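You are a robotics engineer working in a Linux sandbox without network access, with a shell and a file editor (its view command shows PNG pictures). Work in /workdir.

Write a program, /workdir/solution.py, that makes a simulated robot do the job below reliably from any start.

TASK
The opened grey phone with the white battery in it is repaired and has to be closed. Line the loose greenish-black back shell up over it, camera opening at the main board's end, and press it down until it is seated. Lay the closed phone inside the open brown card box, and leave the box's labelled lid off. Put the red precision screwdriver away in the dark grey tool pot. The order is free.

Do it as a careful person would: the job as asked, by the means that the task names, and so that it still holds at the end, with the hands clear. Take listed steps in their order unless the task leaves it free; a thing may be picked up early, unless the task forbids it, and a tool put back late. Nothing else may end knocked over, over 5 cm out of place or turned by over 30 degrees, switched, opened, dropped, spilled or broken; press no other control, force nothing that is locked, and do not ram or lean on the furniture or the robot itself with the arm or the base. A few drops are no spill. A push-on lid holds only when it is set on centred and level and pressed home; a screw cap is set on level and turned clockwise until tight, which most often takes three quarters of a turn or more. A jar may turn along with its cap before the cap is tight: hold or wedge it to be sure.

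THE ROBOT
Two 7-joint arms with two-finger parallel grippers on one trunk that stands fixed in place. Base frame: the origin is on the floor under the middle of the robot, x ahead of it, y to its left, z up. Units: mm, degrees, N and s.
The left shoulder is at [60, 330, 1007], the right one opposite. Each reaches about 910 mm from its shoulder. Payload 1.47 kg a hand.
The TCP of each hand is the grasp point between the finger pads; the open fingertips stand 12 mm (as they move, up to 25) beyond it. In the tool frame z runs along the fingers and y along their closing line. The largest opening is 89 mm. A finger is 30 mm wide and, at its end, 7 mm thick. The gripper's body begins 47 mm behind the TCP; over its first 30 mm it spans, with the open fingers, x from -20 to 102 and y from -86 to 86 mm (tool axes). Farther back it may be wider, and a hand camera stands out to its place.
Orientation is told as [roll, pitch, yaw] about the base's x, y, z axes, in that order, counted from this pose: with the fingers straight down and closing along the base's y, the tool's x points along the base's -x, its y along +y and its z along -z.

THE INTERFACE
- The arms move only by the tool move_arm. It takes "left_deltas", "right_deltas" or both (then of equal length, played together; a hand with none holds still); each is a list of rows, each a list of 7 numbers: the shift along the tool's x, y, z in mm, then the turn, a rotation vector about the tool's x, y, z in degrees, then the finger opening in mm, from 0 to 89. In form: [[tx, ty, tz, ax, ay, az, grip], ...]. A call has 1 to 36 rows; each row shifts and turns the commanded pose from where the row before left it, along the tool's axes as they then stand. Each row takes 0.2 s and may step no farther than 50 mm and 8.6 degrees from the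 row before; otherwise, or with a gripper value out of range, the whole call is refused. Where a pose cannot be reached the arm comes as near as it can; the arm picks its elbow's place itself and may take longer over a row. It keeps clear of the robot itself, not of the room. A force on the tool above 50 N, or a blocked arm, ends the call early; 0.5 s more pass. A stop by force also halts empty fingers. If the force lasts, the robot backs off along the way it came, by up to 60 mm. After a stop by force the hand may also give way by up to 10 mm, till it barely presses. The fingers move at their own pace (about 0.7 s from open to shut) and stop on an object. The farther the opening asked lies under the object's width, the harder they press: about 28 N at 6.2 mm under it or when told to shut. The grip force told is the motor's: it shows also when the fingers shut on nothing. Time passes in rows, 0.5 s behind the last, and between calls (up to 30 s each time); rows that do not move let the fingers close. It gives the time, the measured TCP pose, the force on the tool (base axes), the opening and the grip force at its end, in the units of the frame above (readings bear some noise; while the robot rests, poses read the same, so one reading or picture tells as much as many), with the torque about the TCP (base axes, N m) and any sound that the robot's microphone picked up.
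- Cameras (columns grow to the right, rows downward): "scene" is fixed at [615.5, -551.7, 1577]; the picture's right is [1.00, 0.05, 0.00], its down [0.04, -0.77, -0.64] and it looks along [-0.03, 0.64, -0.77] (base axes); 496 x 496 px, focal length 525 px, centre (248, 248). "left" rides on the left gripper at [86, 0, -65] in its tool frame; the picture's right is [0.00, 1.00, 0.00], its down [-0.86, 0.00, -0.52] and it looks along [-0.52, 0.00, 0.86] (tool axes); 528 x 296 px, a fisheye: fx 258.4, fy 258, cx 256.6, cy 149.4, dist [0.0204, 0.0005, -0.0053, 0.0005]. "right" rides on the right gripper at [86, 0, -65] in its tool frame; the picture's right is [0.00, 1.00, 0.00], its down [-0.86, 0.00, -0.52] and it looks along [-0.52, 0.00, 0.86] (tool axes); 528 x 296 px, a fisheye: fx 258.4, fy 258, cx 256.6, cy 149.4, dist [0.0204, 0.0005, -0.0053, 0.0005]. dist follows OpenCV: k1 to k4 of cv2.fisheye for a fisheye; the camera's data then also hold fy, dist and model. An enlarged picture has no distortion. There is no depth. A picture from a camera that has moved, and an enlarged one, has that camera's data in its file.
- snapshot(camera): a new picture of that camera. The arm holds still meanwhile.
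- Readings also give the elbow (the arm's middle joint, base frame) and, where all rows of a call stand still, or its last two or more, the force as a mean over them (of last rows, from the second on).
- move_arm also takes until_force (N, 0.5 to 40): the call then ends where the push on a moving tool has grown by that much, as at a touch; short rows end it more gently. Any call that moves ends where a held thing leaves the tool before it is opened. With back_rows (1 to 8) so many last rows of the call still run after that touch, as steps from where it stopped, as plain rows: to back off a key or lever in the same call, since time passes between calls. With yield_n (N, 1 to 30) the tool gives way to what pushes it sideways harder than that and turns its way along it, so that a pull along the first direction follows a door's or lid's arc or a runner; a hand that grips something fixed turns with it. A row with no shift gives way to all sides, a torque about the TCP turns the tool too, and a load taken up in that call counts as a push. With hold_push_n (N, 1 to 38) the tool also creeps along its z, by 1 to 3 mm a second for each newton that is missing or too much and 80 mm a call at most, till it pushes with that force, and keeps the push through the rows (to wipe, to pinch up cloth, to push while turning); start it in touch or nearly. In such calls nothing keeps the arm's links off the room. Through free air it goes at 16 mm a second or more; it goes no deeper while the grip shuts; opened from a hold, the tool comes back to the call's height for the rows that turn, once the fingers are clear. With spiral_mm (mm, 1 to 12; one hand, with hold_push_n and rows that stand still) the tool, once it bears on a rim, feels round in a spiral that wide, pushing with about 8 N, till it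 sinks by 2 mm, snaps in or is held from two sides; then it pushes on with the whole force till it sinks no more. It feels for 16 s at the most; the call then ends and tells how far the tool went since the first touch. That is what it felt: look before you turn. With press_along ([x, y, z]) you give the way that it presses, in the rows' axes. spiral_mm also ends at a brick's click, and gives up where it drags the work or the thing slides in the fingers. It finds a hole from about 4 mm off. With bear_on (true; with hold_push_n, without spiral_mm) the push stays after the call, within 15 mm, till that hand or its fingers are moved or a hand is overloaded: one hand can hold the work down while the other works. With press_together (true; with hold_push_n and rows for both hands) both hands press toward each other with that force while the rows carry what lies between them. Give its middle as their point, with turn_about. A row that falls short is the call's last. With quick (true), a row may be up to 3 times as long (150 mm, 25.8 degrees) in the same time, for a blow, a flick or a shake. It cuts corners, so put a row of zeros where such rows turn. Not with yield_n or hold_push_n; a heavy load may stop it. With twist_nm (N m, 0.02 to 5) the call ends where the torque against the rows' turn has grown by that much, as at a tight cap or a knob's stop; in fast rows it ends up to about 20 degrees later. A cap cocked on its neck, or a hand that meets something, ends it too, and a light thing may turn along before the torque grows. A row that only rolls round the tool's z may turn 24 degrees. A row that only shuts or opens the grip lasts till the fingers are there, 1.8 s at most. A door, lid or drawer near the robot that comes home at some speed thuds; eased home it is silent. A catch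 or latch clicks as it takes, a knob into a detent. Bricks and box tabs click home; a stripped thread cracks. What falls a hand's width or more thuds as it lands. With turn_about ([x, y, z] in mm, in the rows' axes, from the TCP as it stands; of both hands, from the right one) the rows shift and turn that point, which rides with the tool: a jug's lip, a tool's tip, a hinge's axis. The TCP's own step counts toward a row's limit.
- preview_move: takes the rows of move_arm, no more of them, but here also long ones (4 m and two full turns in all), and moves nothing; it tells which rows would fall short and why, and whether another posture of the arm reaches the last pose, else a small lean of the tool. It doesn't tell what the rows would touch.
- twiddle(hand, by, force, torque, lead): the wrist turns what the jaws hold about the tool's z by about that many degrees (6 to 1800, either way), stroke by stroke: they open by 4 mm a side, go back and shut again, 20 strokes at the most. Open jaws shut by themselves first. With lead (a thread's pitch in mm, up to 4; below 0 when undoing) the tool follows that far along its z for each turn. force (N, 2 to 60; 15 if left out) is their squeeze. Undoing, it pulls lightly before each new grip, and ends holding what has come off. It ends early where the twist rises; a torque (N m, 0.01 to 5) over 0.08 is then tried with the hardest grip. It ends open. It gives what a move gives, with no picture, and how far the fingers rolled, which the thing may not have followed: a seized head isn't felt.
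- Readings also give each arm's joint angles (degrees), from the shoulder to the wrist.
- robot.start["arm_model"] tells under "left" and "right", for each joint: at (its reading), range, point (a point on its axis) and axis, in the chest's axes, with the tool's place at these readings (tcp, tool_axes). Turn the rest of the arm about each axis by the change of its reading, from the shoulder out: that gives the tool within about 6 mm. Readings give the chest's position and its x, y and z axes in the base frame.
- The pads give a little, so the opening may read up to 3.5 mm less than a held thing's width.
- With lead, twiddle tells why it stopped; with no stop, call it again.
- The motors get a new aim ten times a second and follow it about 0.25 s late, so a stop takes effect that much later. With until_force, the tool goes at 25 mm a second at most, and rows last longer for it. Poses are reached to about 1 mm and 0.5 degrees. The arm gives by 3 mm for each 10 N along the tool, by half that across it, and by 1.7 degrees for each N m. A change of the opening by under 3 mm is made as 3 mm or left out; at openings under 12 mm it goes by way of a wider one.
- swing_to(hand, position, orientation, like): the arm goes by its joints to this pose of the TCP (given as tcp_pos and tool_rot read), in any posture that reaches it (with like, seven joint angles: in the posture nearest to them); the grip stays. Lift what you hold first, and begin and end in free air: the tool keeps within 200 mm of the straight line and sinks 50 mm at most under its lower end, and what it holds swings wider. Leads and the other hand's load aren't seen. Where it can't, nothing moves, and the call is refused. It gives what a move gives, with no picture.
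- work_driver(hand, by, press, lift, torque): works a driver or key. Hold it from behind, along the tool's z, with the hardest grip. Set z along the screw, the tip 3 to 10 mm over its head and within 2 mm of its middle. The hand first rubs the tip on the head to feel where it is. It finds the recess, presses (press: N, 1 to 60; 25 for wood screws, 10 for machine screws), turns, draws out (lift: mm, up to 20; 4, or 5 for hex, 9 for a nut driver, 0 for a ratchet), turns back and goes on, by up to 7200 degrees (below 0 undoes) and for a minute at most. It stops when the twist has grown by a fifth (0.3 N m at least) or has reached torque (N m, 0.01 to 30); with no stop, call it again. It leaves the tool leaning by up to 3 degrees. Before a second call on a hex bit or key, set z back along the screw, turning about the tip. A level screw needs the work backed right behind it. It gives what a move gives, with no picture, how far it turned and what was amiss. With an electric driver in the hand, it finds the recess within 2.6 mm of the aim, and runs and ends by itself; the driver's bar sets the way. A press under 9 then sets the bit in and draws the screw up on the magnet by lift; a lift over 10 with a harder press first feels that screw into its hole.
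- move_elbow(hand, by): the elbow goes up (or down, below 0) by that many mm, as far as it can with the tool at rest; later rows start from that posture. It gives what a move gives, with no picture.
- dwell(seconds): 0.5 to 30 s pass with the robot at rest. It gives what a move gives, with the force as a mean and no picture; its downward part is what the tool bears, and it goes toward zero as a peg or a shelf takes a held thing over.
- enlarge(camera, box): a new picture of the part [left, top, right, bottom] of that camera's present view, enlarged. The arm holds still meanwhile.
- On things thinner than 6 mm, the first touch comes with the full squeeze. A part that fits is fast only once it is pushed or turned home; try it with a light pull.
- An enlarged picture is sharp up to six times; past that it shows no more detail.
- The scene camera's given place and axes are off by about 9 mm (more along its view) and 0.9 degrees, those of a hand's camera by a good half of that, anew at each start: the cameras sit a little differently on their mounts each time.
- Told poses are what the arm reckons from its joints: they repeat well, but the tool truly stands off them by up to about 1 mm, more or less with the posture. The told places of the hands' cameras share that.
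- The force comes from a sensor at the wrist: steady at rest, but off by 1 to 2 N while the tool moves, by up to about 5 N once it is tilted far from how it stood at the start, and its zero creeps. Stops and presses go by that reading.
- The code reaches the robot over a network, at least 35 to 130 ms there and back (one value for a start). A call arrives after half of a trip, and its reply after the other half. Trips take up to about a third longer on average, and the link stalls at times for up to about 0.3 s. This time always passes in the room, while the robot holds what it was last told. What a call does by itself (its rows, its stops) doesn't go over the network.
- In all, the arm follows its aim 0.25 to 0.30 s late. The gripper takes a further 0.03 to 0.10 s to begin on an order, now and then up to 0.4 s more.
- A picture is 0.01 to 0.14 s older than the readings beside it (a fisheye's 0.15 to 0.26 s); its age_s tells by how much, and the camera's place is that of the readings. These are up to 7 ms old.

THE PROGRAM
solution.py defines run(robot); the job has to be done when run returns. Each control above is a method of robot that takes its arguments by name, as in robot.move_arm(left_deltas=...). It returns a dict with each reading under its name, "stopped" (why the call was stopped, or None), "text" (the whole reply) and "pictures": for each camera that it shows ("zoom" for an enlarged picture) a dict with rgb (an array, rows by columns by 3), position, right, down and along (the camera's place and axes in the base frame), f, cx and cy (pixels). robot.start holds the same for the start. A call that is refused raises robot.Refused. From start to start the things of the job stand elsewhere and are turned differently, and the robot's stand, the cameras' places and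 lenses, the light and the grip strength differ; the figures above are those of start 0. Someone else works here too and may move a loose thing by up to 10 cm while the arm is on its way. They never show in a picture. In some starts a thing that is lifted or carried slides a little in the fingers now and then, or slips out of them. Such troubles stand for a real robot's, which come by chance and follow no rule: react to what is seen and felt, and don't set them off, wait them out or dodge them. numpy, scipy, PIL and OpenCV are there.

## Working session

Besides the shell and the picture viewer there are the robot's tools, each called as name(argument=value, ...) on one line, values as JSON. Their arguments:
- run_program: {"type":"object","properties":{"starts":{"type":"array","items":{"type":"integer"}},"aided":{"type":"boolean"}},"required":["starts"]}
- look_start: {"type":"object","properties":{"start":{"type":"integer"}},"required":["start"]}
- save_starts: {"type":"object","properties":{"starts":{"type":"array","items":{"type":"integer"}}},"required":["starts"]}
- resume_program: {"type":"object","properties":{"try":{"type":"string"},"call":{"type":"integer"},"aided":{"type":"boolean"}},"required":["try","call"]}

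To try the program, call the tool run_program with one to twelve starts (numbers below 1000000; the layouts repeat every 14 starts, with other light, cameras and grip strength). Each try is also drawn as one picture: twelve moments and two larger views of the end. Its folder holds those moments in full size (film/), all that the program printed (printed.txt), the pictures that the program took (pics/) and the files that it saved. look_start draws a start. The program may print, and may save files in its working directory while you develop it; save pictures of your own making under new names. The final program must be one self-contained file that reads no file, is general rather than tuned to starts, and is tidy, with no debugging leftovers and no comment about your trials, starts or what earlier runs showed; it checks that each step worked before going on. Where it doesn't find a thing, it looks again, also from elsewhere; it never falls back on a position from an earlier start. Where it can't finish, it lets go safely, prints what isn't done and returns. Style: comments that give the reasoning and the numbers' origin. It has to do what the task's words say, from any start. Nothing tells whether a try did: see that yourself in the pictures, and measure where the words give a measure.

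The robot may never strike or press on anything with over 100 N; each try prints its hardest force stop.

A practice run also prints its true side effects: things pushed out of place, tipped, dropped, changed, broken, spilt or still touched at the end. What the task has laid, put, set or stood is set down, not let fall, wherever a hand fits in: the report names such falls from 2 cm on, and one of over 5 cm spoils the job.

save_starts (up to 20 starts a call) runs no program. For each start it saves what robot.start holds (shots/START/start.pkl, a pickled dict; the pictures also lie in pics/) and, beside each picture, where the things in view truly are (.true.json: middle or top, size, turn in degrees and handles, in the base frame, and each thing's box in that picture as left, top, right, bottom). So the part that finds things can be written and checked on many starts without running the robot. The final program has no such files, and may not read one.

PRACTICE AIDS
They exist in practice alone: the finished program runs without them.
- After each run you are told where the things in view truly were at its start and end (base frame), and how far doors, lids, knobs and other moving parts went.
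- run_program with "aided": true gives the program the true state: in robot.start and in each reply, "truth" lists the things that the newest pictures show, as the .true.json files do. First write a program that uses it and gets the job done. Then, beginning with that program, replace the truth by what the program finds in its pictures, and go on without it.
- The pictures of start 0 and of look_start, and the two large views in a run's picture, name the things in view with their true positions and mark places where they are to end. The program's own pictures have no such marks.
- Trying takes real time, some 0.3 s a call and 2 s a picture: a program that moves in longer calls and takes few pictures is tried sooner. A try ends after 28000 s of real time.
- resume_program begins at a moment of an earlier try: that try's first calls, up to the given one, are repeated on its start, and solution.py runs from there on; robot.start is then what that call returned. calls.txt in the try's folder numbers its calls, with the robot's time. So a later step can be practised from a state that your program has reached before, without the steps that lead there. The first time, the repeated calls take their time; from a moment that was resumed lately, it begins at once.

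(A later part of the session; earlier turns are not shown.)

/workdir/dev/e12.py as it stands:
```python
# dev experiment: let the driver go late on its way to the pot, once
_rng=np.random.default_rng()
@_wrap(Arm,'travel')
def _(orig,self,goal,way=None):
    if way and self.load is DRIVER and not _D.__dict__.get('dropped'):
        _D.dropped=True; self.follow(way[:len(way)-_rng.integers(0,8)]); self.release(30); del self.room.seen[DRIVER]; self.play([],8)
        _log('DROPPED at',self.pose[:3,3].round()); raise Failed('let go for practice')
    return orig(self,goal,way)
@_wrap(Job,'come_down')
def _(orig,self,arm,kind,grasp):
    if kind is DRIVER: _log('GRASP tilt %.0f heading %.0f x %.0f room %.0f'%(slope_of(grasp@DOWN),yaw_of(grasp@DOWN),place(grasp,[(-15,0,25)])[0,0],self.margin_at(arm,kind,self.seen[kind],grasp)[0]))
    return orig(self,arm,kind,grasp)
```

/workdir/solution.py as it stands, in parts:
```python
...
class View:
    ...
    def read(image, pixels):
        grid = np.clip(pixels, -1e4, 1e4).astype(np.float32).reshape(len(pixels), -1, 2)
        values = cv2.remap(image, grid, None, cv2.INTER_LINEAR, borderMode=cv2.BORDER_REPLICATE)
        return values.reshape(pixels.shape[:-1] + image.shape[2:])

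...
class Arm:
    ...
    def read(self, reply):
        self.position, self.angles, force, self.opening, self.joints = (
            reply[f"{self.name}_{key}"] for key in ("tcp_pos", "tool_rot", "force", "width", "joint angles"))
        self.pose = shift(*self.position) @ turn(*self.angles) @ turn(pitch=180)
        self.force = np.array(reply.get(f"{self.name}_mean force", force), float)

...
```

```bash
cd /workdir; cat build.sh; ./build.sh dev; cat dev/e12.py >> solution.py; python3 -c "import ast;ast.parse(open('solution.py').read())"; ls runs | tail -5
```

```text
#!/bin/sh
cd /workdir
cat parts/1_head.py parts/2_vision.py parts/3_arm.py parts/4_job.py > solution.py
[ "$1" = dev ] && cat dev/devlog.py >> solution.py
python3 -c "import ast;ast.parse(open('solution.py').read());exec(open('solution.py').read())" && wc -l solution.py
1499 solution.py
029_start92
029_start93
029_start94
029_start98
030_start93
```

run_program(starts=[93,85,88,89,90,95,96,97], aided=true)

```text
start 93: the program ran to its end; ended at 428 s after 194 calls; force stops 0; side effects: none; picture: runs/031_start93/film.png
truly, at the start (base frame, mm): opened grey phone middle [815.0, -79.0, 753.0], turned -90.0 degrees; brown card job box top [685.0, 171.0, 752.0], turned 78.0 degrees; red precision screwdriver middle [644.0, -121.0, 754.0], turned 0.0 degrees; grey tool pot middle [918.0, 175.0, 790.0], turned -92.0 degrees; brown card job box middle [685.0, 171.0, 767.0], turned 78.0 degrees; blue bottle cap middle [838.0, 329.0, 1061.0], turned -50.0 degrees; brown card job box lid middle [630.0, 450.0, 758.0], turned -90.0 degrees
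truly, at the end (base frame, mm): brown card job box top [685.0, 170.0, 752.0], turned 78.0 degrees; red precision screwdriver middle [921.0, 179.0, 796.0], turned 161.0 degrees; grey tool pot middle [918.0, 174.0, 790.0], turned -92.0 degrees; brown card job box lid middle [630.0, 450.0, 758.0], turned -90.0 degrees; blue bottle cap middle [838.0, 329.0, 1061.0], turned -50.0 degrees
truly, parts that move: grey phone power key slides from 0 (shut) to 1 (open) mm: -0 at the start, -0 to -0 on the way, -0 at the end; black phone power key slides from 0 (shut) to 1 (open) mm: -0 at the start, -0 to -0 on the way, -0 at the end; watch bracelet end turns from 0 (shut) to 100 (open) degrees: -0 at the start, -0 to -0 on the way, -0 at the end; clear swing hood turns from 0 (shut) to 72 (open) degrees: -0 at the start, -0 to -0 on the way, -0 at the end
the closed phone has left the fingers. x1 the screwdriver has left the fingers. x2 | 47 pics 866 s real

start 85: the program ran to its end; ended at 393 s after 177 calls; force stops 0; side effects: none; picture: runs/031_start85/film.png
truly, at the start (base frame, mm): opened grey phone middle [815.0, -29.0, 753.0], turned -90.0 degrees; brown card job box top [671.0, 194.0, 752.0], turned 76.0 degrees; red precision screwdriver middle [644.0, -71.0, 754.0], turned 0.0 degrees; grey tool pot middle [845.0, 226.0, 790.0], turned -53.0 degrees
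truly, at the end (base frame, mm): opened grey phone middle [671.0, 192.0, 757.0], turned -14.0 degrees; brown card job box top [671.0, 193.0, 752.0], turned 76.0 degrees; red precision screwdriver middle [826.0, 193.0, 754.0], turned -128.0 degrees; grey tool pot middle [848.0, 225.0, 790.0], turned -50.0 degrees; brown card job box lid middle [630.0, 500.0, 758.0], turned -90.0 degrees; blue bottle cap middle [838.0, 379.0, 1061.0], turned -50.0 degrees
truly, parts that move: grey phone power key slides from 0 (shut) to 1 (open) mm: -0 at the start, -0 to -0 on the way, -0 at the end; black phone power key slides from 0 (shut) to 1 (open) mm: -0 at the start, -0 to -0 on the way, -0 at the end; clear swing hood turns from 0 (shut) to 72 (open) degrees: -0 at the start, -0 to -0 on the way, -0 at the end
let go for practice. x1 no hand can get at the screwdriver. x9 Not done, or not seen to be done: put the screwdriver in the x1 | 44 pics 787 s real

start 88: the program ran to its end; ended at 289 s after 143 calls; force stops 0; side effects: none; picture: runs/031_start88/film.png
truly, at the start (base frame, mm): opened grey phone middle [765.0, -129.0, 753.0], turned -90.0 degrees; brown card job box top [514.0, 94.0, 752.0], turned 84.0 degrees; red precision screwdriver middle [594.0, -171.0, 754.0], turned 0.0 degrees; grey tool pot middle [762.0, 96.0, 790.0], turned 156.0 degrees; brown card job box middle [514.0, 94.0, 767.0], turned 84.0 degrees
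truly, at the end (base frame, mm): opened grey phone middle [513.0, 96.0, 757.0], turned -7.0 degrees; brown card job box top [514.0, 94.0, 752.0], turned 84.0 degrees; red precision screwdriver middle [766.0, 89.0, 796.0], turned 158.0 degrees; grey tool pot middle [762.0, 96.0, 790.0], turned 156.0 degrees; brown card job box lid middle [580.0, 400.0, 758.0], turned -90.0 degrees; blue bottle cap middle [788.0, 279.0, 1061.0], turned -50.0 degrees
truly, parts that move: grey phone power key slides from 0 (shut) to 1 (open) mm: -0 at the start, -0 to -0 on the way, -0 at the end; black phone power key slides from 0 (shut) to 1 (open) mm: -0 at the start, -0 to -0 on the way, -0 at the end; watch bracelet end turns from 0 (shut) to 100 (open) degrees: -0 at the start, -0 to -0 on the way, -0 at the end; clear swing hood turns from 0 (shut) to 72 (open) degrees: -0 at the start, -0 to -0 on the way, -0 at the end
the closed phone has left the fingers. x1 the screwdriver has left the fingers. x1 | 40 pics 584 s real

start 89: the program ran to its end; ended at 354 s after 176 calls; force stops 0; side effects: none; picture: runs/031_start89/film.png
truly, at the start (base frame, mm): opened grey phone middle [765.0, -79.0, 753.0], turned -90.0 degrees; brown card job box top [565.0, 93.0, 752.0], turned -61.0 degrees; red precision screwdriver middle [594.0, -121.0, 754.0], turned 0.0 degrees; grey tool pot middle [753.0, 131.0, 790.0], turned 176.0 degrees; brown card job box middle [565.0, 93.0, 767.0], turned -61.0 degrees; black back shell middle [640.0, -220.0, 754.0], turned -90.0 degrees
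truly, at the end (base frame, mm): opened grey phone middle [565.0, 96.0, 757.0], turned 29.0 degrees; brown card job box top [566.0, 93.0, 752.0], turned -61.0 degrees; red precision screwdriver middle [757.0, 126.0, 796.0], turned 97.0 degrees; grey tool pot middle [754.0, 132.0, 790.0], turned 176.0 degrees; brown card job box lid middle [580.0, 450.0, 758.0], turned -90.0 degrees; blue bottle cap middle [788.0, 329.0, 1061.0], turned -50.0 degrees; large water bottle middle [788.0, 329.0, 907.0], turned -50.0 degrees
truly, parts that move: grey phone power key slides from 0 (shut) to 1 (open) mm: -0 at the start, -0 to -0 on the way, -0 at the end; black phone power key slides from 0 (shut) to 1 (open) mm: -0 at the start, -0 to -0 on the way, -0 at the end; clear swing hood turns from 0 (shut) to 72 (open) degrees: -0 at the start, -0 to -0 on the way, -0 at the end
the closed phone has left the fingers. x2 let go for practice. x1 | 43 pics 711 s real

start 90: the program ran to its end; ended at 462 s after 206 calls; force stops 0; side effects: none; picture: runs/031_start90/film.png
truly, at the start (base frame, mm): opened grey phone middle [765.0, -79.0, 753.0], turned -90.0 degrees; brown card job box top [515.0, 224.0, 752.0], turned 173.0 degrees; red precision screwdriver middle [594.0, -121.0, 754.0], turned 0.0 degrees; grey tool pot middle [784.0, 199.0, 790.0], turned -19.0 degrees; brown card job box middle [515.0, 224.0, 767.0], turned 173.0 degrees; black back shell middle [640.0, -220.0, 754.0], turned -90.0 degrees; blue bottle cap middle [788.0, 329.0, 1061.0], turned -50.0 degrees; loudspeaker module middle [701.0, -99.0, 755.0], turned -90.0 degrees; large water bottle middle [788.0, 329.0, 907.0], turned -50.0 degrees; brown card job box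 lid middle [580.0, 450.0, 758.0], turned -90.0 degrees
truly, at the end (base frame, mm): opened grey phone middle [518.0, 224.0, 757.0], turned -97.0 degrees; brown card job box top [515.0, 225.0, 752.0], turned 172.0 degrees; red precision screwdriver middle [780.0, 199.0, 796.0], turned -70.0 degrees; grey tool pot middle [783.0, 199.0, 790.0], turned -19.0 degrees; brown card job box lid middle [580.0, 450.0, 758.0], turned -90.0 degrees; blue bottle cap middle [788.0, 329.0, 1061.0], turned -50.0 degrees; white phone battery middle [504.0, 226.0, 759.0], turned -97.0 degrees; loudspeaker module middle [452.0, 213.0, 758.0], turned -97.0 degrees; black back shell middle [518.0, 224.0, 759.0], turned -97.0 degrees; brown card job box middle [515.0, 225.0, 767.0], turned 172.0 degrees; black main board middle [567.0, 218.0, 759.0], turned -97.0 degrees; large water bottle middle [788.0, 329.0, 907.0], turned -50.0 degrees
truly, parts that move: grey phone power key slides from 0 (shut) to 1 (open) mm: -0 at the start, -0 to -0 on the way, -0 at the end; black phone power key slides from 0 (shut) to 1 (open) mm: -0 at the start, -0 to -0 on the way, -0 at the end; clear swing hood turns from 0 (shut) to 72 (open) degrees: -0 at the start, -0 to -0 on the way, -0 at the end; watch bracelet end turns from 0 (shut) to 100 (open) degrees: -0 at the start, -0 to -0 on the way, -0 at the end
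the screwdriver has left the fingers. x3 the screwdriver doesn't show in the pot. x1 | 59 pics 928 s real

start 95: the program ran to its end; ended at 425 s after 205 calls; force stops 0; side effects: none; picture: runs/031_start95/film.png
truly, at the start (base frame, mm): opened grey phone middle [765.0, -129.0, 753.0], turned -90.0 degrees; brown card job box top [619.0, 100.0, 752.0], turned 89.0 degrees; red precision screwdriver middle [594.0, -171.0, 754.0], turned 0.0 degrees; grey tool pot middle [804.0, 170.0, 790.0], turned 4.0 degrees; brown card job box middle [619.0, 100.0, 767.0], turned 89.0 degrees; black back shell middle [640.0, -270.0, 754.0], turned -90.0 degrees; blue bottle cap middle [788.0, 279.0, 1061.0], turned -50.0 degrees; loudspeaker module middle [701.0, -149.0, 755.0], turned -90.0 degrees
truly, at the end (base frame, mm): opened grey phone middle [619.0, 102.0, 757.0], turned -2.0 degrees; brown card job box top [619.0, 99.0, 752.0], turned 89.0 degrees; red precision screwdriver middle [800.0, 170.0, 796.0], turned -34.0 degrees; grey tool pot middle [803.0, 169.0, 790.0], turned 4.0 degrees; brown card job box lid middle [580.0, 400.0, 758.0], turned -90.0 degrees; blue bottle cap middle [788.0, 279.0, 1061.0], turned -50.0 degrees
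truly, parts that move: grey phone power key slides from 0 (shut) to 1 (open) mm: -0 at the start, -0 to -0 on the way, -0 at the end; black phone power key slides from 0 (shut) to 1 (open) mm: -0 at the start, -0 to -0 on the way, -0 at the end; clear swing hood turns from 0 (shut) to 72 (open) degrees: -0 at the start, -0 to -0 on the way, -0 at the end; watch bracelet end turns from 0 (shut) to 100 (open) degrees: -0 at the start, -0 to -0 on the way, -0 at the end
let go for practice. x1 the screwdriver doesn't show in the pot. x1 | 59 pics 860 s real

start 96: the program ran to its end; ended at 316 s after 154 calls; force stops 0; side effects: none; picture: runs/031_start96/film.png
truly, at the start (base frame, mm): opened grey phone middle [715.0, -79.0, 753.0], turned -90.0 degrees; brown card job box top [495.0, 34.0, 752.0], turned 17.0 degrees; red precision screwdriver middle [544.0, -121.0, 754.0], turned 0.0 degrees; grey tool pot middle [697.0, 138.0, 790.0], turned -108.0 degrees; black back shell middle [590.0, -220.0, 754.0], turned -90.0 degrees; brown card job box middle [495.0, 34.0, 767.0], turned 17.0 degrees; blue bottle cap middle [738.0, 329.0, 1061.0], turned -50.0 degrees; loudspeaker module middle [651.0, -99.0, 755.0], turned -90.0 degrees
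truly, at the end (base frame, mm): opened grey phone middle [496.0, 35.0, 757.0], turned -73.0 degrees; brown card job box top [494.0, 34.0, 752.0], turned 17.0 degrees; red precision screwdriver middle [697.0, 142.0, 796.0], turned -36.0 degrees; grey tool pot middle [698.0, 138.0, 790.0], turned -108.0 degrees; blue bottle cap middle [738.0, 329.0, 1061.0], turned -50.0 degrees; brown card job box lid middle [530.0, 450.0, 758.0], turned -90.0 degrees; large water bottle middle [738.0, 329.0, 907.0], turned -50.0 degrees
truly, parts that move: clear swing hood turns from 0 (shut) to 72 (open) degrees: -0 at the start, -0 to -0 on the way, -0 at the end; grey phone power key slides from 0 (shut) to 1 (open) mm: -0 at the start, -0 to -0 on the way, -0 at the end; black phone power key slides from 0 (shut) to 1 (open) mm: -0 at the start, -0 to -0 on the way, -0 at the end; watch bracelet end turns from 0 (shut) to 100 (open) degrees: -0 at the start, -0 to -0 on the way, -0 at the end
the closed phone has left the fingers. x1 let go for practice. x1 | 39 pics 661 s real

start 97: the program ran to its end; ended at 480 s after 219 calls; force stops 0; side effects: none; picture: runs/031_start97/film.png
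truly, at the start (base frame, mm): opened grey phone middle [765.0, -79.0, 753.0], turned -90.0 degrees; brown card job box top [484.0, 141.0, 752.0], turned -94.0 degrees; red precision screwdriver middle [594.0, -121.0, 754.0], turned 0.0 degrees; grey tool pot middle [767.0, 216.0, 790.0], turned -171.0 degrees; brown card job box middle [484.0, 141.0, 767.0], turned -94.0 degrees; black back shell middle [640.0, -220.0, 754.0], turned -90.0 degrees
truly, at the end (base frame, mm): opened grey phone middle [484.0, 144.0, 757.0], turned -4.0 degrees; brown card job box top [484.0, 140.0, 752.0], turned -94.0 degrees; red precision screwdriver middle [764.0, 216.0, 796.0], turned 14.0 degrees; grey tool pot middle [767.0, 216.0, 790.0], turned -171.0 degrees; brown card job box lid middle [580.0, 450.0, 758.0], turned -90.0 degrees; blue bottle cap middle [788.0, 329.0, 1061.0], turned -50.0 degrees; black main board middle [487.0, 194.0, 759.0], turned -4.0 degrees; large water bottle middle [788.0, 329.0, 907.0], turned -50.0 degrees
truly, parts that move: grey phone power key slides from 0 (shut) to 1 (open) mm: -0 at the start, -0 to -0 on the way, -0 at the end; black phone power key slides from 0 (shut) to 1 (open) mm: -0 at the start, -0 to -0 on the way, -0 at the end; clear swing hood turns from 0 (shut) to 72 (open) degrees: -0 at the start, -0 to -0 on the way, -0 at the end
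the back shell has left the fingers. x2 let go for practice. x1 the screwdriver has left the fingers. x2 | 57 pics 928 s real
```

```bash
cd /workdir; for s in 93 85 88 89 90 95 96 97; do echo "== $s"; grep -hE "SWING|Trouble|DROPPED|red (True|False)" runs/031_start$s/log.txt | cut -c1-150 | uniq | head -12; grep -h parked runs/031_start$s/log.txt | awk '{print $NF}' | tr '\n' ' '; echo; done
```

```text
== 93
Trouble (lay the closed phone in the box): the closed phone has left the fingers.
Trouble (put the screwdriver in the pot): the screwdriver has left the fingers.
423   red True
0 0 28 1 48 2 63 2 78 8 8 78 11 10 87 11 
== 85
160 SWING time: 160.0 left_tcp_pos: [419.9, 439.8, 1110.2] left_tool_rot: [-0.1, 14.8, -179.9] left_force: [-0.5, -0.2, 0.0] left_moment: [0.03, -0.07
239 DROPPED at [753. 220. 947.]
Trouble (put the screwdriver in the pot): let go for practice.
Trouble (put the screwdriver in the pot): no hand can get at the screwdriver.
0 0 30 0 1 1 7 2 2 7 2 6 2 6 2 6 3 5 3 5 3 5 3 5 3 5 
== 88
Trouble (lay the closed phone in the box): the closed phone has left the fingers.
189 SWING time: 188.9 left_tcp_pos: [420.8, 440.2, 1109.8] left_tool_rot: [-0.1, 15.1, 179.6] left_force: [0.1, -0.1, 0.1] left_moment: [0.0, 0.0, -0.
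Trouble (put the screwdriver in the pot): the screwdriver has left the fingers.
284   red True
0 0 22 1 49 2 1 3 14 4 36 
== 89
Trouble (lay the closed phone in the box): the closed phone has left the fingers.
258 DROPPED at [700. -19. 947.]
Trouble (put the screwdriver in the pot): let go for practice.
349   red True
0 0 31 0 55 1 63 2 51 2 60 3 61 
== 90
155 SWING time: 154.7 left_tcp_pos: [421.0, 440.4, 1111.5] left_tool_rot: [-0.2, 14.8, 179.8] left_force: [-0.2, -0.2, 0.6] left_moment: [0.02, -0.02,
Trouble (put the screwdriver in the pot): the screwdriver has left the fingers.
380   red False
Trouble (put the screwdriver in the pot): the screwdriver doesn't show in the pot.
457   red True
0 0 33 1 0 0 25 0 25 3 3 25 5 6 70 6 70 6 68 6 69 8 
== 95
188 DROPPED at [718.  44. 943.]
Trouble (put the screwdriver in the pot): let go for practice.
197 SWING time: 197.4 left_tcp_pos: [419.7, 440.1, 1109.6] left_tool_rot: [0.1, 15.2, 179.9] left_force: [-0.4, -0.1, -0.2] left_moment: [0.0, -0.07, 
347   red False
Trouble (put the screwdriver in the pot): the screwdriver doesn't show in the pot.
420   red True
0 0 25 1 53 2 2 3 3 8 78 9 76 9 76 10 76 13 
== 96
Trouble (lay the closed phone in the box): the closed phone has left the fingers.
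180 SWING time: 179.8 left_tcp_pos: [420.4, 441.0, 1109.5] left_tool_rot: [0.0, 15.3, 179.9] left_force: [0.0, 0.2, -0.2] left_moment: [-0.02, 0.0, -0
219 DROPPED at [631. -62. 927.]
Trouble (put the screwdriver in the pot): let go for practice.
311   red True
0 0 39 1 54 2 1 3 30 4 6 
== 97
Trouble (close the phone): the back shell has left the fingers.
264 DROPPED at [661. 163. 945.]
Trouble (put the screwdriver in the pot): let go for practice.
274 SWING time: 274.5 left_tcp_pos: [421.0, 441.0, 1110.3] left_tool_rot: [-0.3, 15.4, 179.7] left_force: [0.0, 0.1, 1.0] left_moment: [-0.02, 0.07, 0
Trouble (put the screwdriver in the pot): the screwdriver has left the fingers.
469   red True
480 SWING time: 479.6 left_tcp_pos: [420.0, 440.5, 1111.2] left_tool_rot: [-0.3, 15.0, -179.9] left_force: [-0.1, 0.4, 0.3] left_moment: [-0.05, 0.01,
0 0 22 1 27 1 66 2 48 2 1 2 1 2 2 1 0 4 1 1 
```

```bash
cd /workdir; grep -v " judge " runs/031_start90/log.txt | sed -n '/^1[45][0-9] /,$p' | cut -c1-190 | head -150
```

```text
143  #74 travel r [482. 184. 918.  -0.  31.  51.] n 9 m 15 top 918 
146  v19 fit box 0.76 (514.6 226.0 742.5 y171.7 t0)  T[515, 225, 767] y172.0 t0 z[750.0, 784.0]
Done: lay the closed phone in the box.
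146  #77 travel r [ 420. -440. 1110.   -0.   15.    0.] n 17 m 15 top 1110 
155 SWING time: 154.7 left_tcp_pos: [421.0, 440.4, 1111.5] left_tool_rot: [-0.2, 14.8, 179.8] left_force: [-0.2, -0.2, 0.6] left_moment: [0.02, -0.02, 0.0] left_width: 88.7 left_gripper_forc
155    parked r [ 12. -34. -23. 126. -11.  71.  -7.] d 0
155  #79 travel l [ 560.  160. 1100.   -0.   31.    0.] n 8 m 15 top 1110 
157  v21 find screwdriver 0.82 c0.65 (593.8 -124.5 750.1 y94.4 t0)  T[594, -121, 754] y0.0 t88 z[745.0, 762.0]
157  v21 find pot 0.81 c0.95 (783.3 196.5 749.7 y0.0 t0)  T[784, 199, 790] y-19.0 t0 z[750.0, 830.0]
157  #81 travel l [ 420.  440. 1110.   -0.   15.   -0.] n 8 m 15 top 1110 
161    parked l [ 40. -45. -39. 125. -29.  78.   9.] d 0
161  #82 travel r [ 560. -160. 1100.   -0.   31.   -0.] n 8 m 15 top 1109 
164  v22 find screwdriver 0.73 c0.56 (592.9 -118.4 749.9 y93.4 t0)  T[594, -121, 754] y0.0 t88 z[745.0, 762.0]
164  v22 find pot 0.45 c1.00 (785.8 196.0 750.4 y0.0 t0)  T[784, 199, 790] y-19.0 t0 z[750.0, 830.0]
164 PICK screwdriver right
164 GRASP tilt 20 heading 180 x -24 room 15
164  #84 travel r [ 598. -172.  823.   -0.  -20.  -86.] n 18 m 15 top 1085 
178   #89 touch off [ 0.1 -0.4 -0.3  0.3  0.  -0.1] z 778.1 stopped
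179  v24 fit screwdriver 0.62 (594.4 -122.9 749.3 y93.4 t0)  T[594, -121, 754] y0.0 t88 z[745.0, 762.0]
181   #92 grip 10.1 tips z 749.7 Fz 0.1
183 picked True
188   #94 r at [660.3 -11.4 883.2  -1.5  23.   31.6] F [-0.1  0.  -0.6] w 0.0 STOP stopped in row 21 (right hand): the held thing left the tool; the commanded pose is now the measured one 
Trouble (put the screwdriver in the pot): the screwdriver has left the fingers.
189  #95 travel r [ 420. -440. 1110.   -0.   15.    0.] n 14 m 15 top 1110 
193    parked r [-13. -31.  -5. 126.   2.  70. -18.] d 25
193  #96 travel l [ 560.  160. 1100.   -0.   31.    0.] n 8 m 15 top 1109 
196  v25 find screwdriver 0.93 c0.80 (586.1 -20.5 750.0 y-130.7 t0)  T[585, -20, 754] y135.0 t88 z[745.0, 762.0]
196  v25 find pot 0.82 c0.93 (783.5 197.1 749.8 y0.0 t0)  T[784, 199, 790] y-19.0 t0 z[750.0, 830.0]
196  #98 travel l [ 420.  440. 1110.   -0.   15.   -0.] n 8 m 15 top 1110 
204    parked l [ 40. -45. -39. 125. -29.  78.   8.] d 0
204  #99 travel r [ 560. -160. 1100.   -0.   31.   -0.] n 8 m 15 top 1109 
207  v26 find screwdriver 0.92 c0.89 (585.4 -17.4 750.0 y-133.1 t0)  T[585, -20, 754] y135.0 t88 z[745.0, 762.0]
207  v26 find pot 0.46 c1.00 (786.3 196.5 750.6 y0.0 t0)  T[784, 199, 790] y-19.0 t0 z[750.0, 830.0]
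207 PICK screwdriver left
207 GRASP tilt 20 heading 180 x -24 room 15
207  #101 travel r [ 420. -440. 1110.   -0.   15.    0.] n 8 m 15 top 1110 
215    parked r [-14. -31.  -5. 126.   2.  70. -19.] d 25
215  #102 travel l [617.  15. 823.  -0. -20.  49.] n 14 m 15 top 1090 
226   #107 touch off [-0.2 -0.2  0.1  0.1 -0.1  0.1] z 778.5 stopped
228  v28 fit screwdriver 0.60 (585.4 -19.2 749.4 y-130.2 t0)  T[585, -20, 754] y135.0 t88 z[745.0, 762.0]
230   #110 grip 10.1 tips z 750.1 Fz 0.5
231 picked True
231  #111 travel l [682. 218. 948.  -0.  59. -12.] n 21 m 15 top 948 overbox 0
234   #112 l at [633.1  70.1 842.7  -0.   -1.1  12.1] F [-0.3 -0.5  0.1] w 0.0 STOP stopped in row 8 (left hand): the held thing left the tool; the commanded pose is now the measured one thu
234    joints [ 44.  42. -28.  82.  22.  62.  24.]
Trouble (put the screwdriver in the pot): the screwdriver has left the fingers.
235  #113 travel l [ 420.  440. 1110.   -0.   15.   -0.] n 13 m 15 top 1110 
239    parked l [ 36. -43. -38. 125. -26.  77.   7.] d 3
239  #114 travel l [ 560.  160. 1100.   -0.   31.    0.] n 8 m 15 top 1109 
242  v29 find screwdriver 0.93 c0.82 (581.5 41.6 750.1 y-140.0 t0)  T[580, 43, 754] y131.0 t88 z[745.0, 762.0]
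242  v29 find pot 0.80 c0.94 (784.0 196.4 749.9 y0.0 t0)  T[784, 199, 790] y-19.0 t0 z[750.0, 830.0]
242  #116 travel l [ 420.  440. 1110.   -0.   15.   -0.] n 8 m 15 top 1110 
250    parked l [ 36. -43. -37. 125. -26.  77.   7.] d 3
250  #117 travel r [ 560. -160. 1100.   -0.   31.   -0.] n 8 m 15 top 1108 
252  v30 find screwdriver 0.91 c0.96 (582.5 44.1 750.0 y-139.3 t0)  T[580, 43, 754] y131.0 t88 z[745.0, 762.0]
252  v30 find pot 0.47 c1.00 (786.6 195.6 750.4 y0.0 t0)  T[784, 199, 790] y-19.0 t0 z[750.0, 830.0]
252 PICK screwdriver left
252 GRASP tilt 20 heading 180 x -24 room 15
252  #119 travel r [ 420. -440. 1110.   -0.   15.    0.] n 8 m 15 top 1110 
261    parked r [-14. -31.  -5. 127.   2.  70. -19.] d 25
261  #120 travel l [617.  72. 823.  -0. -20.  40.] n 13 m 15 top 1088 
272   #125 touch off [ 0.3 -0.1 -0.   0.   0.1 -0. ] z 778.4 stopped
274  v32 fit screwdriver 0.58 (580.0 43.5 748.4 y-139.5 t0)  T[580, 43, 754] y131.0 t88 z[745.0, 762.0]
276   #128 grip 10.1 tips z 750.3 Fz 0.5
278 picked True
278  #129 travel l [682. 218. 948.  -0.  59. -12.] n 26 m 14 top 948 overbox 0
281   #130 l at [645.7  73.5 864.4  -0.3  -8.6  19.2] F [ 0.  -0.6 -0.1] w 0.0 STOP stopped in row 8 (left hand): the held thing left the tool; the commanded pose is now the measured one 
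281    joints [ 37.  48. -26.  67.  25.  77.  30.]
Trouble (put the screwdriver in the pot): the screwdriver has left the fingers.
282  #131 travel l [ 420.  440. 1110.   -0.   15.   -0.] n 13 m 15 top 1110 
285    parked l [ 34. -42. -36. 126. -25.  76.   6.] d 5
285  #132 travel l [ 560.  160. 1100.   -0.   31.    0.] n 8 m 15 top 1108 
288  v33 find screwdriver 0.88 c0.86 (610.2 38.9 750.0 y-153.5 t0)  T[608, 40, 754] y-65.0 t88 z[745.0, 762.0]
288  v33 find pot 0.80 c0.94 (783.4 196.8 749.7 y0.0 t0)  T[784, 199, 790] y-19.0 t0 z[750.0, 830.0]
288  #134 travel l [ 420.  440. 1110.   -0.   15.   -0.] n 8 m 15 top 1110 
296    parked l [ 34. -42. -36. 125. -25.  76.   6.] d 6
296  #135 travel r [ 560. -160. 1100.   -0.   31.   -0.] n 8 m 15 top 1109 
299  v34 find screwdriver 0.90 c0.89 (610.5 41.2 749.9 y-155.9 t0)  T[608, 40, 754] y-65.0 t88 z[745.0, 762.0]
299  v34 find pot 0.47 c1.00 (786.2 195.9 750.5 y0.0 t0)  T[784, 199, 790] y-19.0 t0 z[750.0, 830.0]
299 PICK screwdriver right
299 GRASP tilt 5 heading 180 x -2 room 15
299  #137 travel r [624.  47. 821.  -0.   5.  24.] n 9 m 15 top 1069 
309  v36 find screwdriver 0.80 c0.99 (608.6 41.0 749.4 y-156.6 t0)  T[608, 40, 754] y-65.0 t88 z[745.0, 762.0]
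318   #144 touch off [ 0.   0.4 -0.8 -0.2 -0.1 -0.1] z 775.1 stopped
319  v38 fit screwdriver 0.72 (608.2 40.8 748.0 y-156.5 t0)  T[608, 40, 754] y-65.0 t88 z[745.0, 762.0]
322   #147 grip 6.8 tips z 749.3 Fz -0.0
323 picked True
323  #148 travel r [ 595. -137.  801.   -0.    5.  -87.] n 14 m 15 top 801 overbox 0
332   #151 touch off [ 0.1 -0.1 -0.3  0.   0.1  0.2] z 775.9 stopped
335 PICK screwdriver right
335 GRASP tilt 20 heading 180 x -24 room 15
335  #153 travel r [ 597. -170.  823.   -0.  -20.  -87.] n 4 m 15 top 823 
337  v40 find screwdriver 0.78 c0.46 (594.9 -123.2 749.6 y93.3 t0)  T[594, -122, 754] y-176.0 t88 z[745.0, 762.0]
346   #160 touch off [ 0.2  0.3 -0.7  0.  -0.  -0. ] z 777.7 stopped
347  v42 fit screwdriver 0.59 (594.9 -120.6 747.4 y93.1 t0)  T[594, -122, 754] y-176.0 t88 z[745.0, 762.0]
349   #163 grip 10.1 tips z 749.4 Fz 0.3
351 picked True
351  #164 travel r [708. 108. 946. -11.  72.  62.] n 32 m 15 top 946 overbox 0
359    joints [ 10.  53.  20.  86. -46. -29.  14.]
359   swing 2
359  #167 travel r [760. 184. 947.  10.  70.  15.] n 9 m 14 top 947 overbox 0
362    joints [ 55.  68. -32.  60.  23. -10.  14.]
370   #170 touch off [ 0.1  1.3  1.9  0.9  0.1 -0.5] z 853.9 stopped
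375  #172 travel r [707. 110. 945. -11.  72.  62.] n 9 m 15 top 946 
378    joints [  8.  54.  25.  87. -45. -27.   9.]
378  #174 travel r [644. 159. 940. -11.  72.  62.] n 3 m 15 top 943 
380    joints [ 23.  47.  14.  98. -24. -34.   1.]
380   red False
Trouble (put the screwdriver in the pot): the screwdriver doesn't show in the pot.
381  #177 travel r [ 420. -440. 1110.   -0.   15.    0.] n 17 m 15 top 1110 
387    parked r [-58. -36.  27. 126.  25.  75. -38.] d 70
387  #178 travel l [ 560.  160. 1100.   -0.   31.    0.] n 8 m 15 top 1109 
390  v47 find screwdriver 0.01 c0.00 (520.4 177.9 750.1 y175.2 t0)  T[780, 199, 796] y-70.0 t36 z[750.0, 841.0]
390  v47 find pot 0.82 c0.91 (782.1 196.6 749.9 y0.0 t0)  T[783, 199, 790] y-19.0 t0 z[750.0, 830.0]
390  #181 travel l [ 420.  440. 1110.   -0.   15.   -0.] n 8 m 15 top 1110 
397    parked l [ 33. -42. -36. 126. -24.  76.   5.] d 6
397  #182 travel r [ 560. -160. 1100.   -0.   31.   -0.] n 8 m 15 top 1108 
400  v49 find screwdriver 0.01 c0.00 (937.6 -326.3 749.9 y179.4 t0)  T[780, 199, 796] y-70.0 t36 z[750.0, 841.0]
400  v49 find pot 0.24 c0.98 (759.9 144.9 749.8 y0.0 t0)  T[783, 199, 790] y-19.0 t0 z[750.0, 830.0]
400  #185 travel r [ 420. -440. 1110.   -0.   15.    0.] n 8 m 15 top 1110 
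407    parked r [-59. -36.  27. 125.  25.  76. -38.] d 70
407  #186 travel l [ 640.   40. 1100.   -0.   31.   -0.] n 12 m 15 top 1109 
411  v51 find screwdriver 0.01 c0.00 (513.1 186.2 749.8 y173.7 t0)  T[780, 199, 796] y-70.0 t36 z[750.0, 841.0]
411  v51 find pot 0.95 c0.91 (783.0 195.3 750.1 y0.0 t0)  T[783, 199, 790] y-19.0 t0 z[750.0, 830.0]
411  #189 travel l [ 420.  440. 1110.   -0.   15.   -0.] n 12 m 15 top 1110 
420    parked l [ 34. -42. -36. 125. -25.  76.   6.] d 6
420  #190 travel r [ 640.  -40. 1100.   -0.   31.    0.] n 12 m 15 top 1109 
424  v53 find screwdriver 0.01 c0.00 (1072.4 -196.2 749.9 y73.6 t0)  T[780, 199, 796] y-70.0 t36 z[750.0, 841.0]
424  v53 find pot 0.79 c0.95 (786.7 197.3 751.0 y0.0 t0)  T[783, 199, 790] y-19.0 t0 z[750.0, 830.0]
424  #193 travel r [ 420. -440. 1110.   -0.   15.    0.] n 12 m 15 top 1110 
433    parked r [-57. -36.  26. 125.  24.  75. -37.] d 68
433  #194 travel l [ 500.  300. 1100.   -0.   31.   -0.] n 5 m 15 top 1108 
435  v55 find screwdriver 0.01 c0.00 (522.7 178.2 749.9 y-5.3 t0)  T[780, 199, 796] y-70.0 t36 z[750.0, 841.0]
435  v55 find pot 0.78 c0.90 (784.0 195.7 750.0 y0.0 t0)  T[783, 199, 790] y-19.0 t0 z[750.0, 830.0]
435  #197 travel l [ 420.  440. 1110.   -0.   15.   -0.] n 5 m 15 top 1110 
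442    parked l [ 33. -42. -36. 125. -24.  76.   5.] d 6
442  #198 travel r [ 500. -300. 1100.   -0.   31.    0.] n 5 m 15 top 1108 
444  v57 find screwdriver 0.01 c0.00 (942.0 -326.6 750.0 y178.6 t0)  T[780, 199, 796] y-70.0 t36 z[750.0, 841.0]
444  v57 find pot 0.07 c1.00 (889.9 80.3 750.1 y0.0 t0)  T[783, 199, 790] y-19.0 t0 z[750.0, 830.0]
444  #201 travel r [ 420. -440. 1110.   -0.   15.    0.] n 5 m 15 top 1110 
453    parked r [-58. -36.  26. 126.  25.  75. -38.] d 69
453  #202 travel l [689. 218. 949.  -0.  52. -12.] n 10 m 15 top 1095 
457    joints [ 48.  21. -33. 112. 110.   4. -99.]
457   red True
Done: put the screwdriver in the pot.
458  #205 travel l [ 420.  440. 1110.   -0.   15.   -0.] n 10 m 15 top 1110 
462    parked l [ 32. -41. -35. 125. -23.  75.   4.] d 8
```

View /workdir/runs/031_start90/film.png

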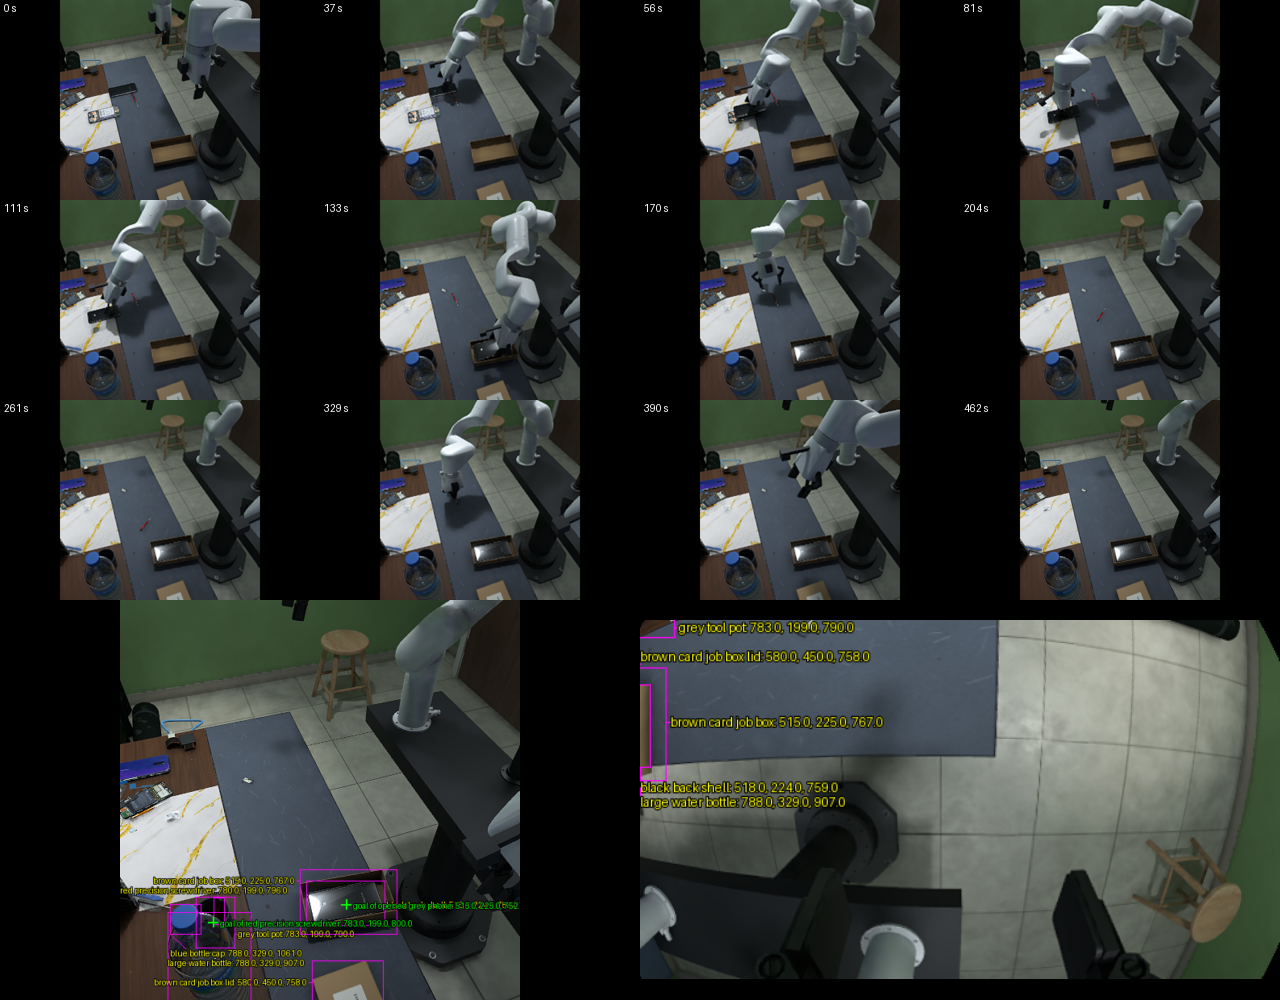

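```bash
cd /workdir; grep -nE "red (True|False)" -B8 runs/031_start95/log.txt | grep -v " judge " | cut -c1-150 | head -40; ls runs/031_start90/v4[3-6].jpg runs/031_start90/v5[7-9].jpg; cat dev/mont.py
```

```text
220-326  #166 travel r [780. 157. 944.  11.  72.  10.] n 10 m 14 top 944 overbox 0
221-330    joints [ 60.  79. -49.  48.  76.  -3. -19.]
222-338   #169 touch off [ 0.2  0.5  1.9  0.8 -0.1 -0.7] z 850.9 stopped
223-342  #171 travel r [722.  86. 945. -11.  72.  58.] n 10 m 15 top 945 
224-346    joints [ -3.  56.  43.  94. -16. -25. -28.]
225-346  #173 travel r [663. 139. 940. -11.  72.  58.] n 2 m 15 top 943 
226-347    joints [  9.  51.  37. 100.  -5. -33. -29.]
227:347   red False
--
261-407  #197 travel r [ 500. -300. 1100.   -0.   31.   -0.] n 5 m 15 top 1109 
262-409  v57 find screwdriver 0.01 c0.01 (712.7 -0.0 749.3 y-89.1 t0)  T[800, 170, 796] y-34.0 t36 z[750.0, 841.0]
264-409  v57 find pot 0.11 c0.31 (685.5 47.6 749.7 y0.0 t0)  T[803, 169, 790] y4.0 t0 z[750.0, 830.0]
265-409  #200 travel r [ 420. -440. 1110.   -0.   15.   -0.] n 5 m 15 top 1110 
266-417    parked r [-56. -35.  26. 125.  23.  75. -37.] d 76
267-417  #201 travel l [707. 133. 949.  -0.  59.  20.] n 12 m 15 top 1096 
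268-420    joints [  2.  26.  27. 105. -95.  46. 113.]
269:420   red True
runs/031_start90/v43.jpg
runs/031_start90/v44.jpg
runs/031_start90/v45.jpg
runs/031_start90/v46.jpg
runs/031_start90/v57.jpg
runs/031_start90/v58.jpg
runs/031_start90/v59.jpg
import sys, cv2, numpy as np
def mont(files, out, cols=3, h=None):
    ims=[cv2.imread(f) if isinstance(f,str) else f for f in files]
    if h: ims=[cv2.resize(i,(int(i.shape[1]*h/i.shape[0]),h),interpolation=cv2.INTER_AREA) for i in ims]
    H=max(i.shape[0] for i in ims); W=max(i.shape[1] for i in ims)
    rows=(len(ims)+cols-1)//cols
    M=np.zeros((rows*H,cols*W,3),np.uint8)
    for k,i in enumerate(ims): M[k//cols*H:k//cols*H+i.shape[0],k%cols*W:k%cols*W+i.shape[1]]=i
    cv2.imwrite(out,M)
if __name__=='__main__': mont(sys.argv[3:], sys.argv[1], int(sys.argv[2]))
```

```bash
cd /workdir; ls runs/031_start95/*.jpg | tail -16 | tr '\n' ' '; python3 dev/mont.py /tmp/m.png 3 runs/031_start90/v45.jpg runs/031_start90/v46.jpg runs/031_start90/v59.jpg runs/031_start95/v45.jpg runs/031_start95/v46.jpg runs/031_start95/v59.jpg
```

```text
runs/031_start95/v44.jpg runs/031_start95/v45.jpg runs/031_start95/v46.jpg runs/031_start95/v47.jpg runs/031_start95/v48.jpg runs/031_start95/v49.jpg runs/031_start95/v50.jpg runs/031_start95/v51.jpg runs/031_start95/v52.jpg runs/031_start95/v53.jpg runs/031_start95/v54.jpg runs/031_start95/v55.jpg runs/031_start95/v56.jpg runs/031_start95/v57.jpg runs/031_start95/v58.jpg runs/031_start95/v59.jpg 
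```

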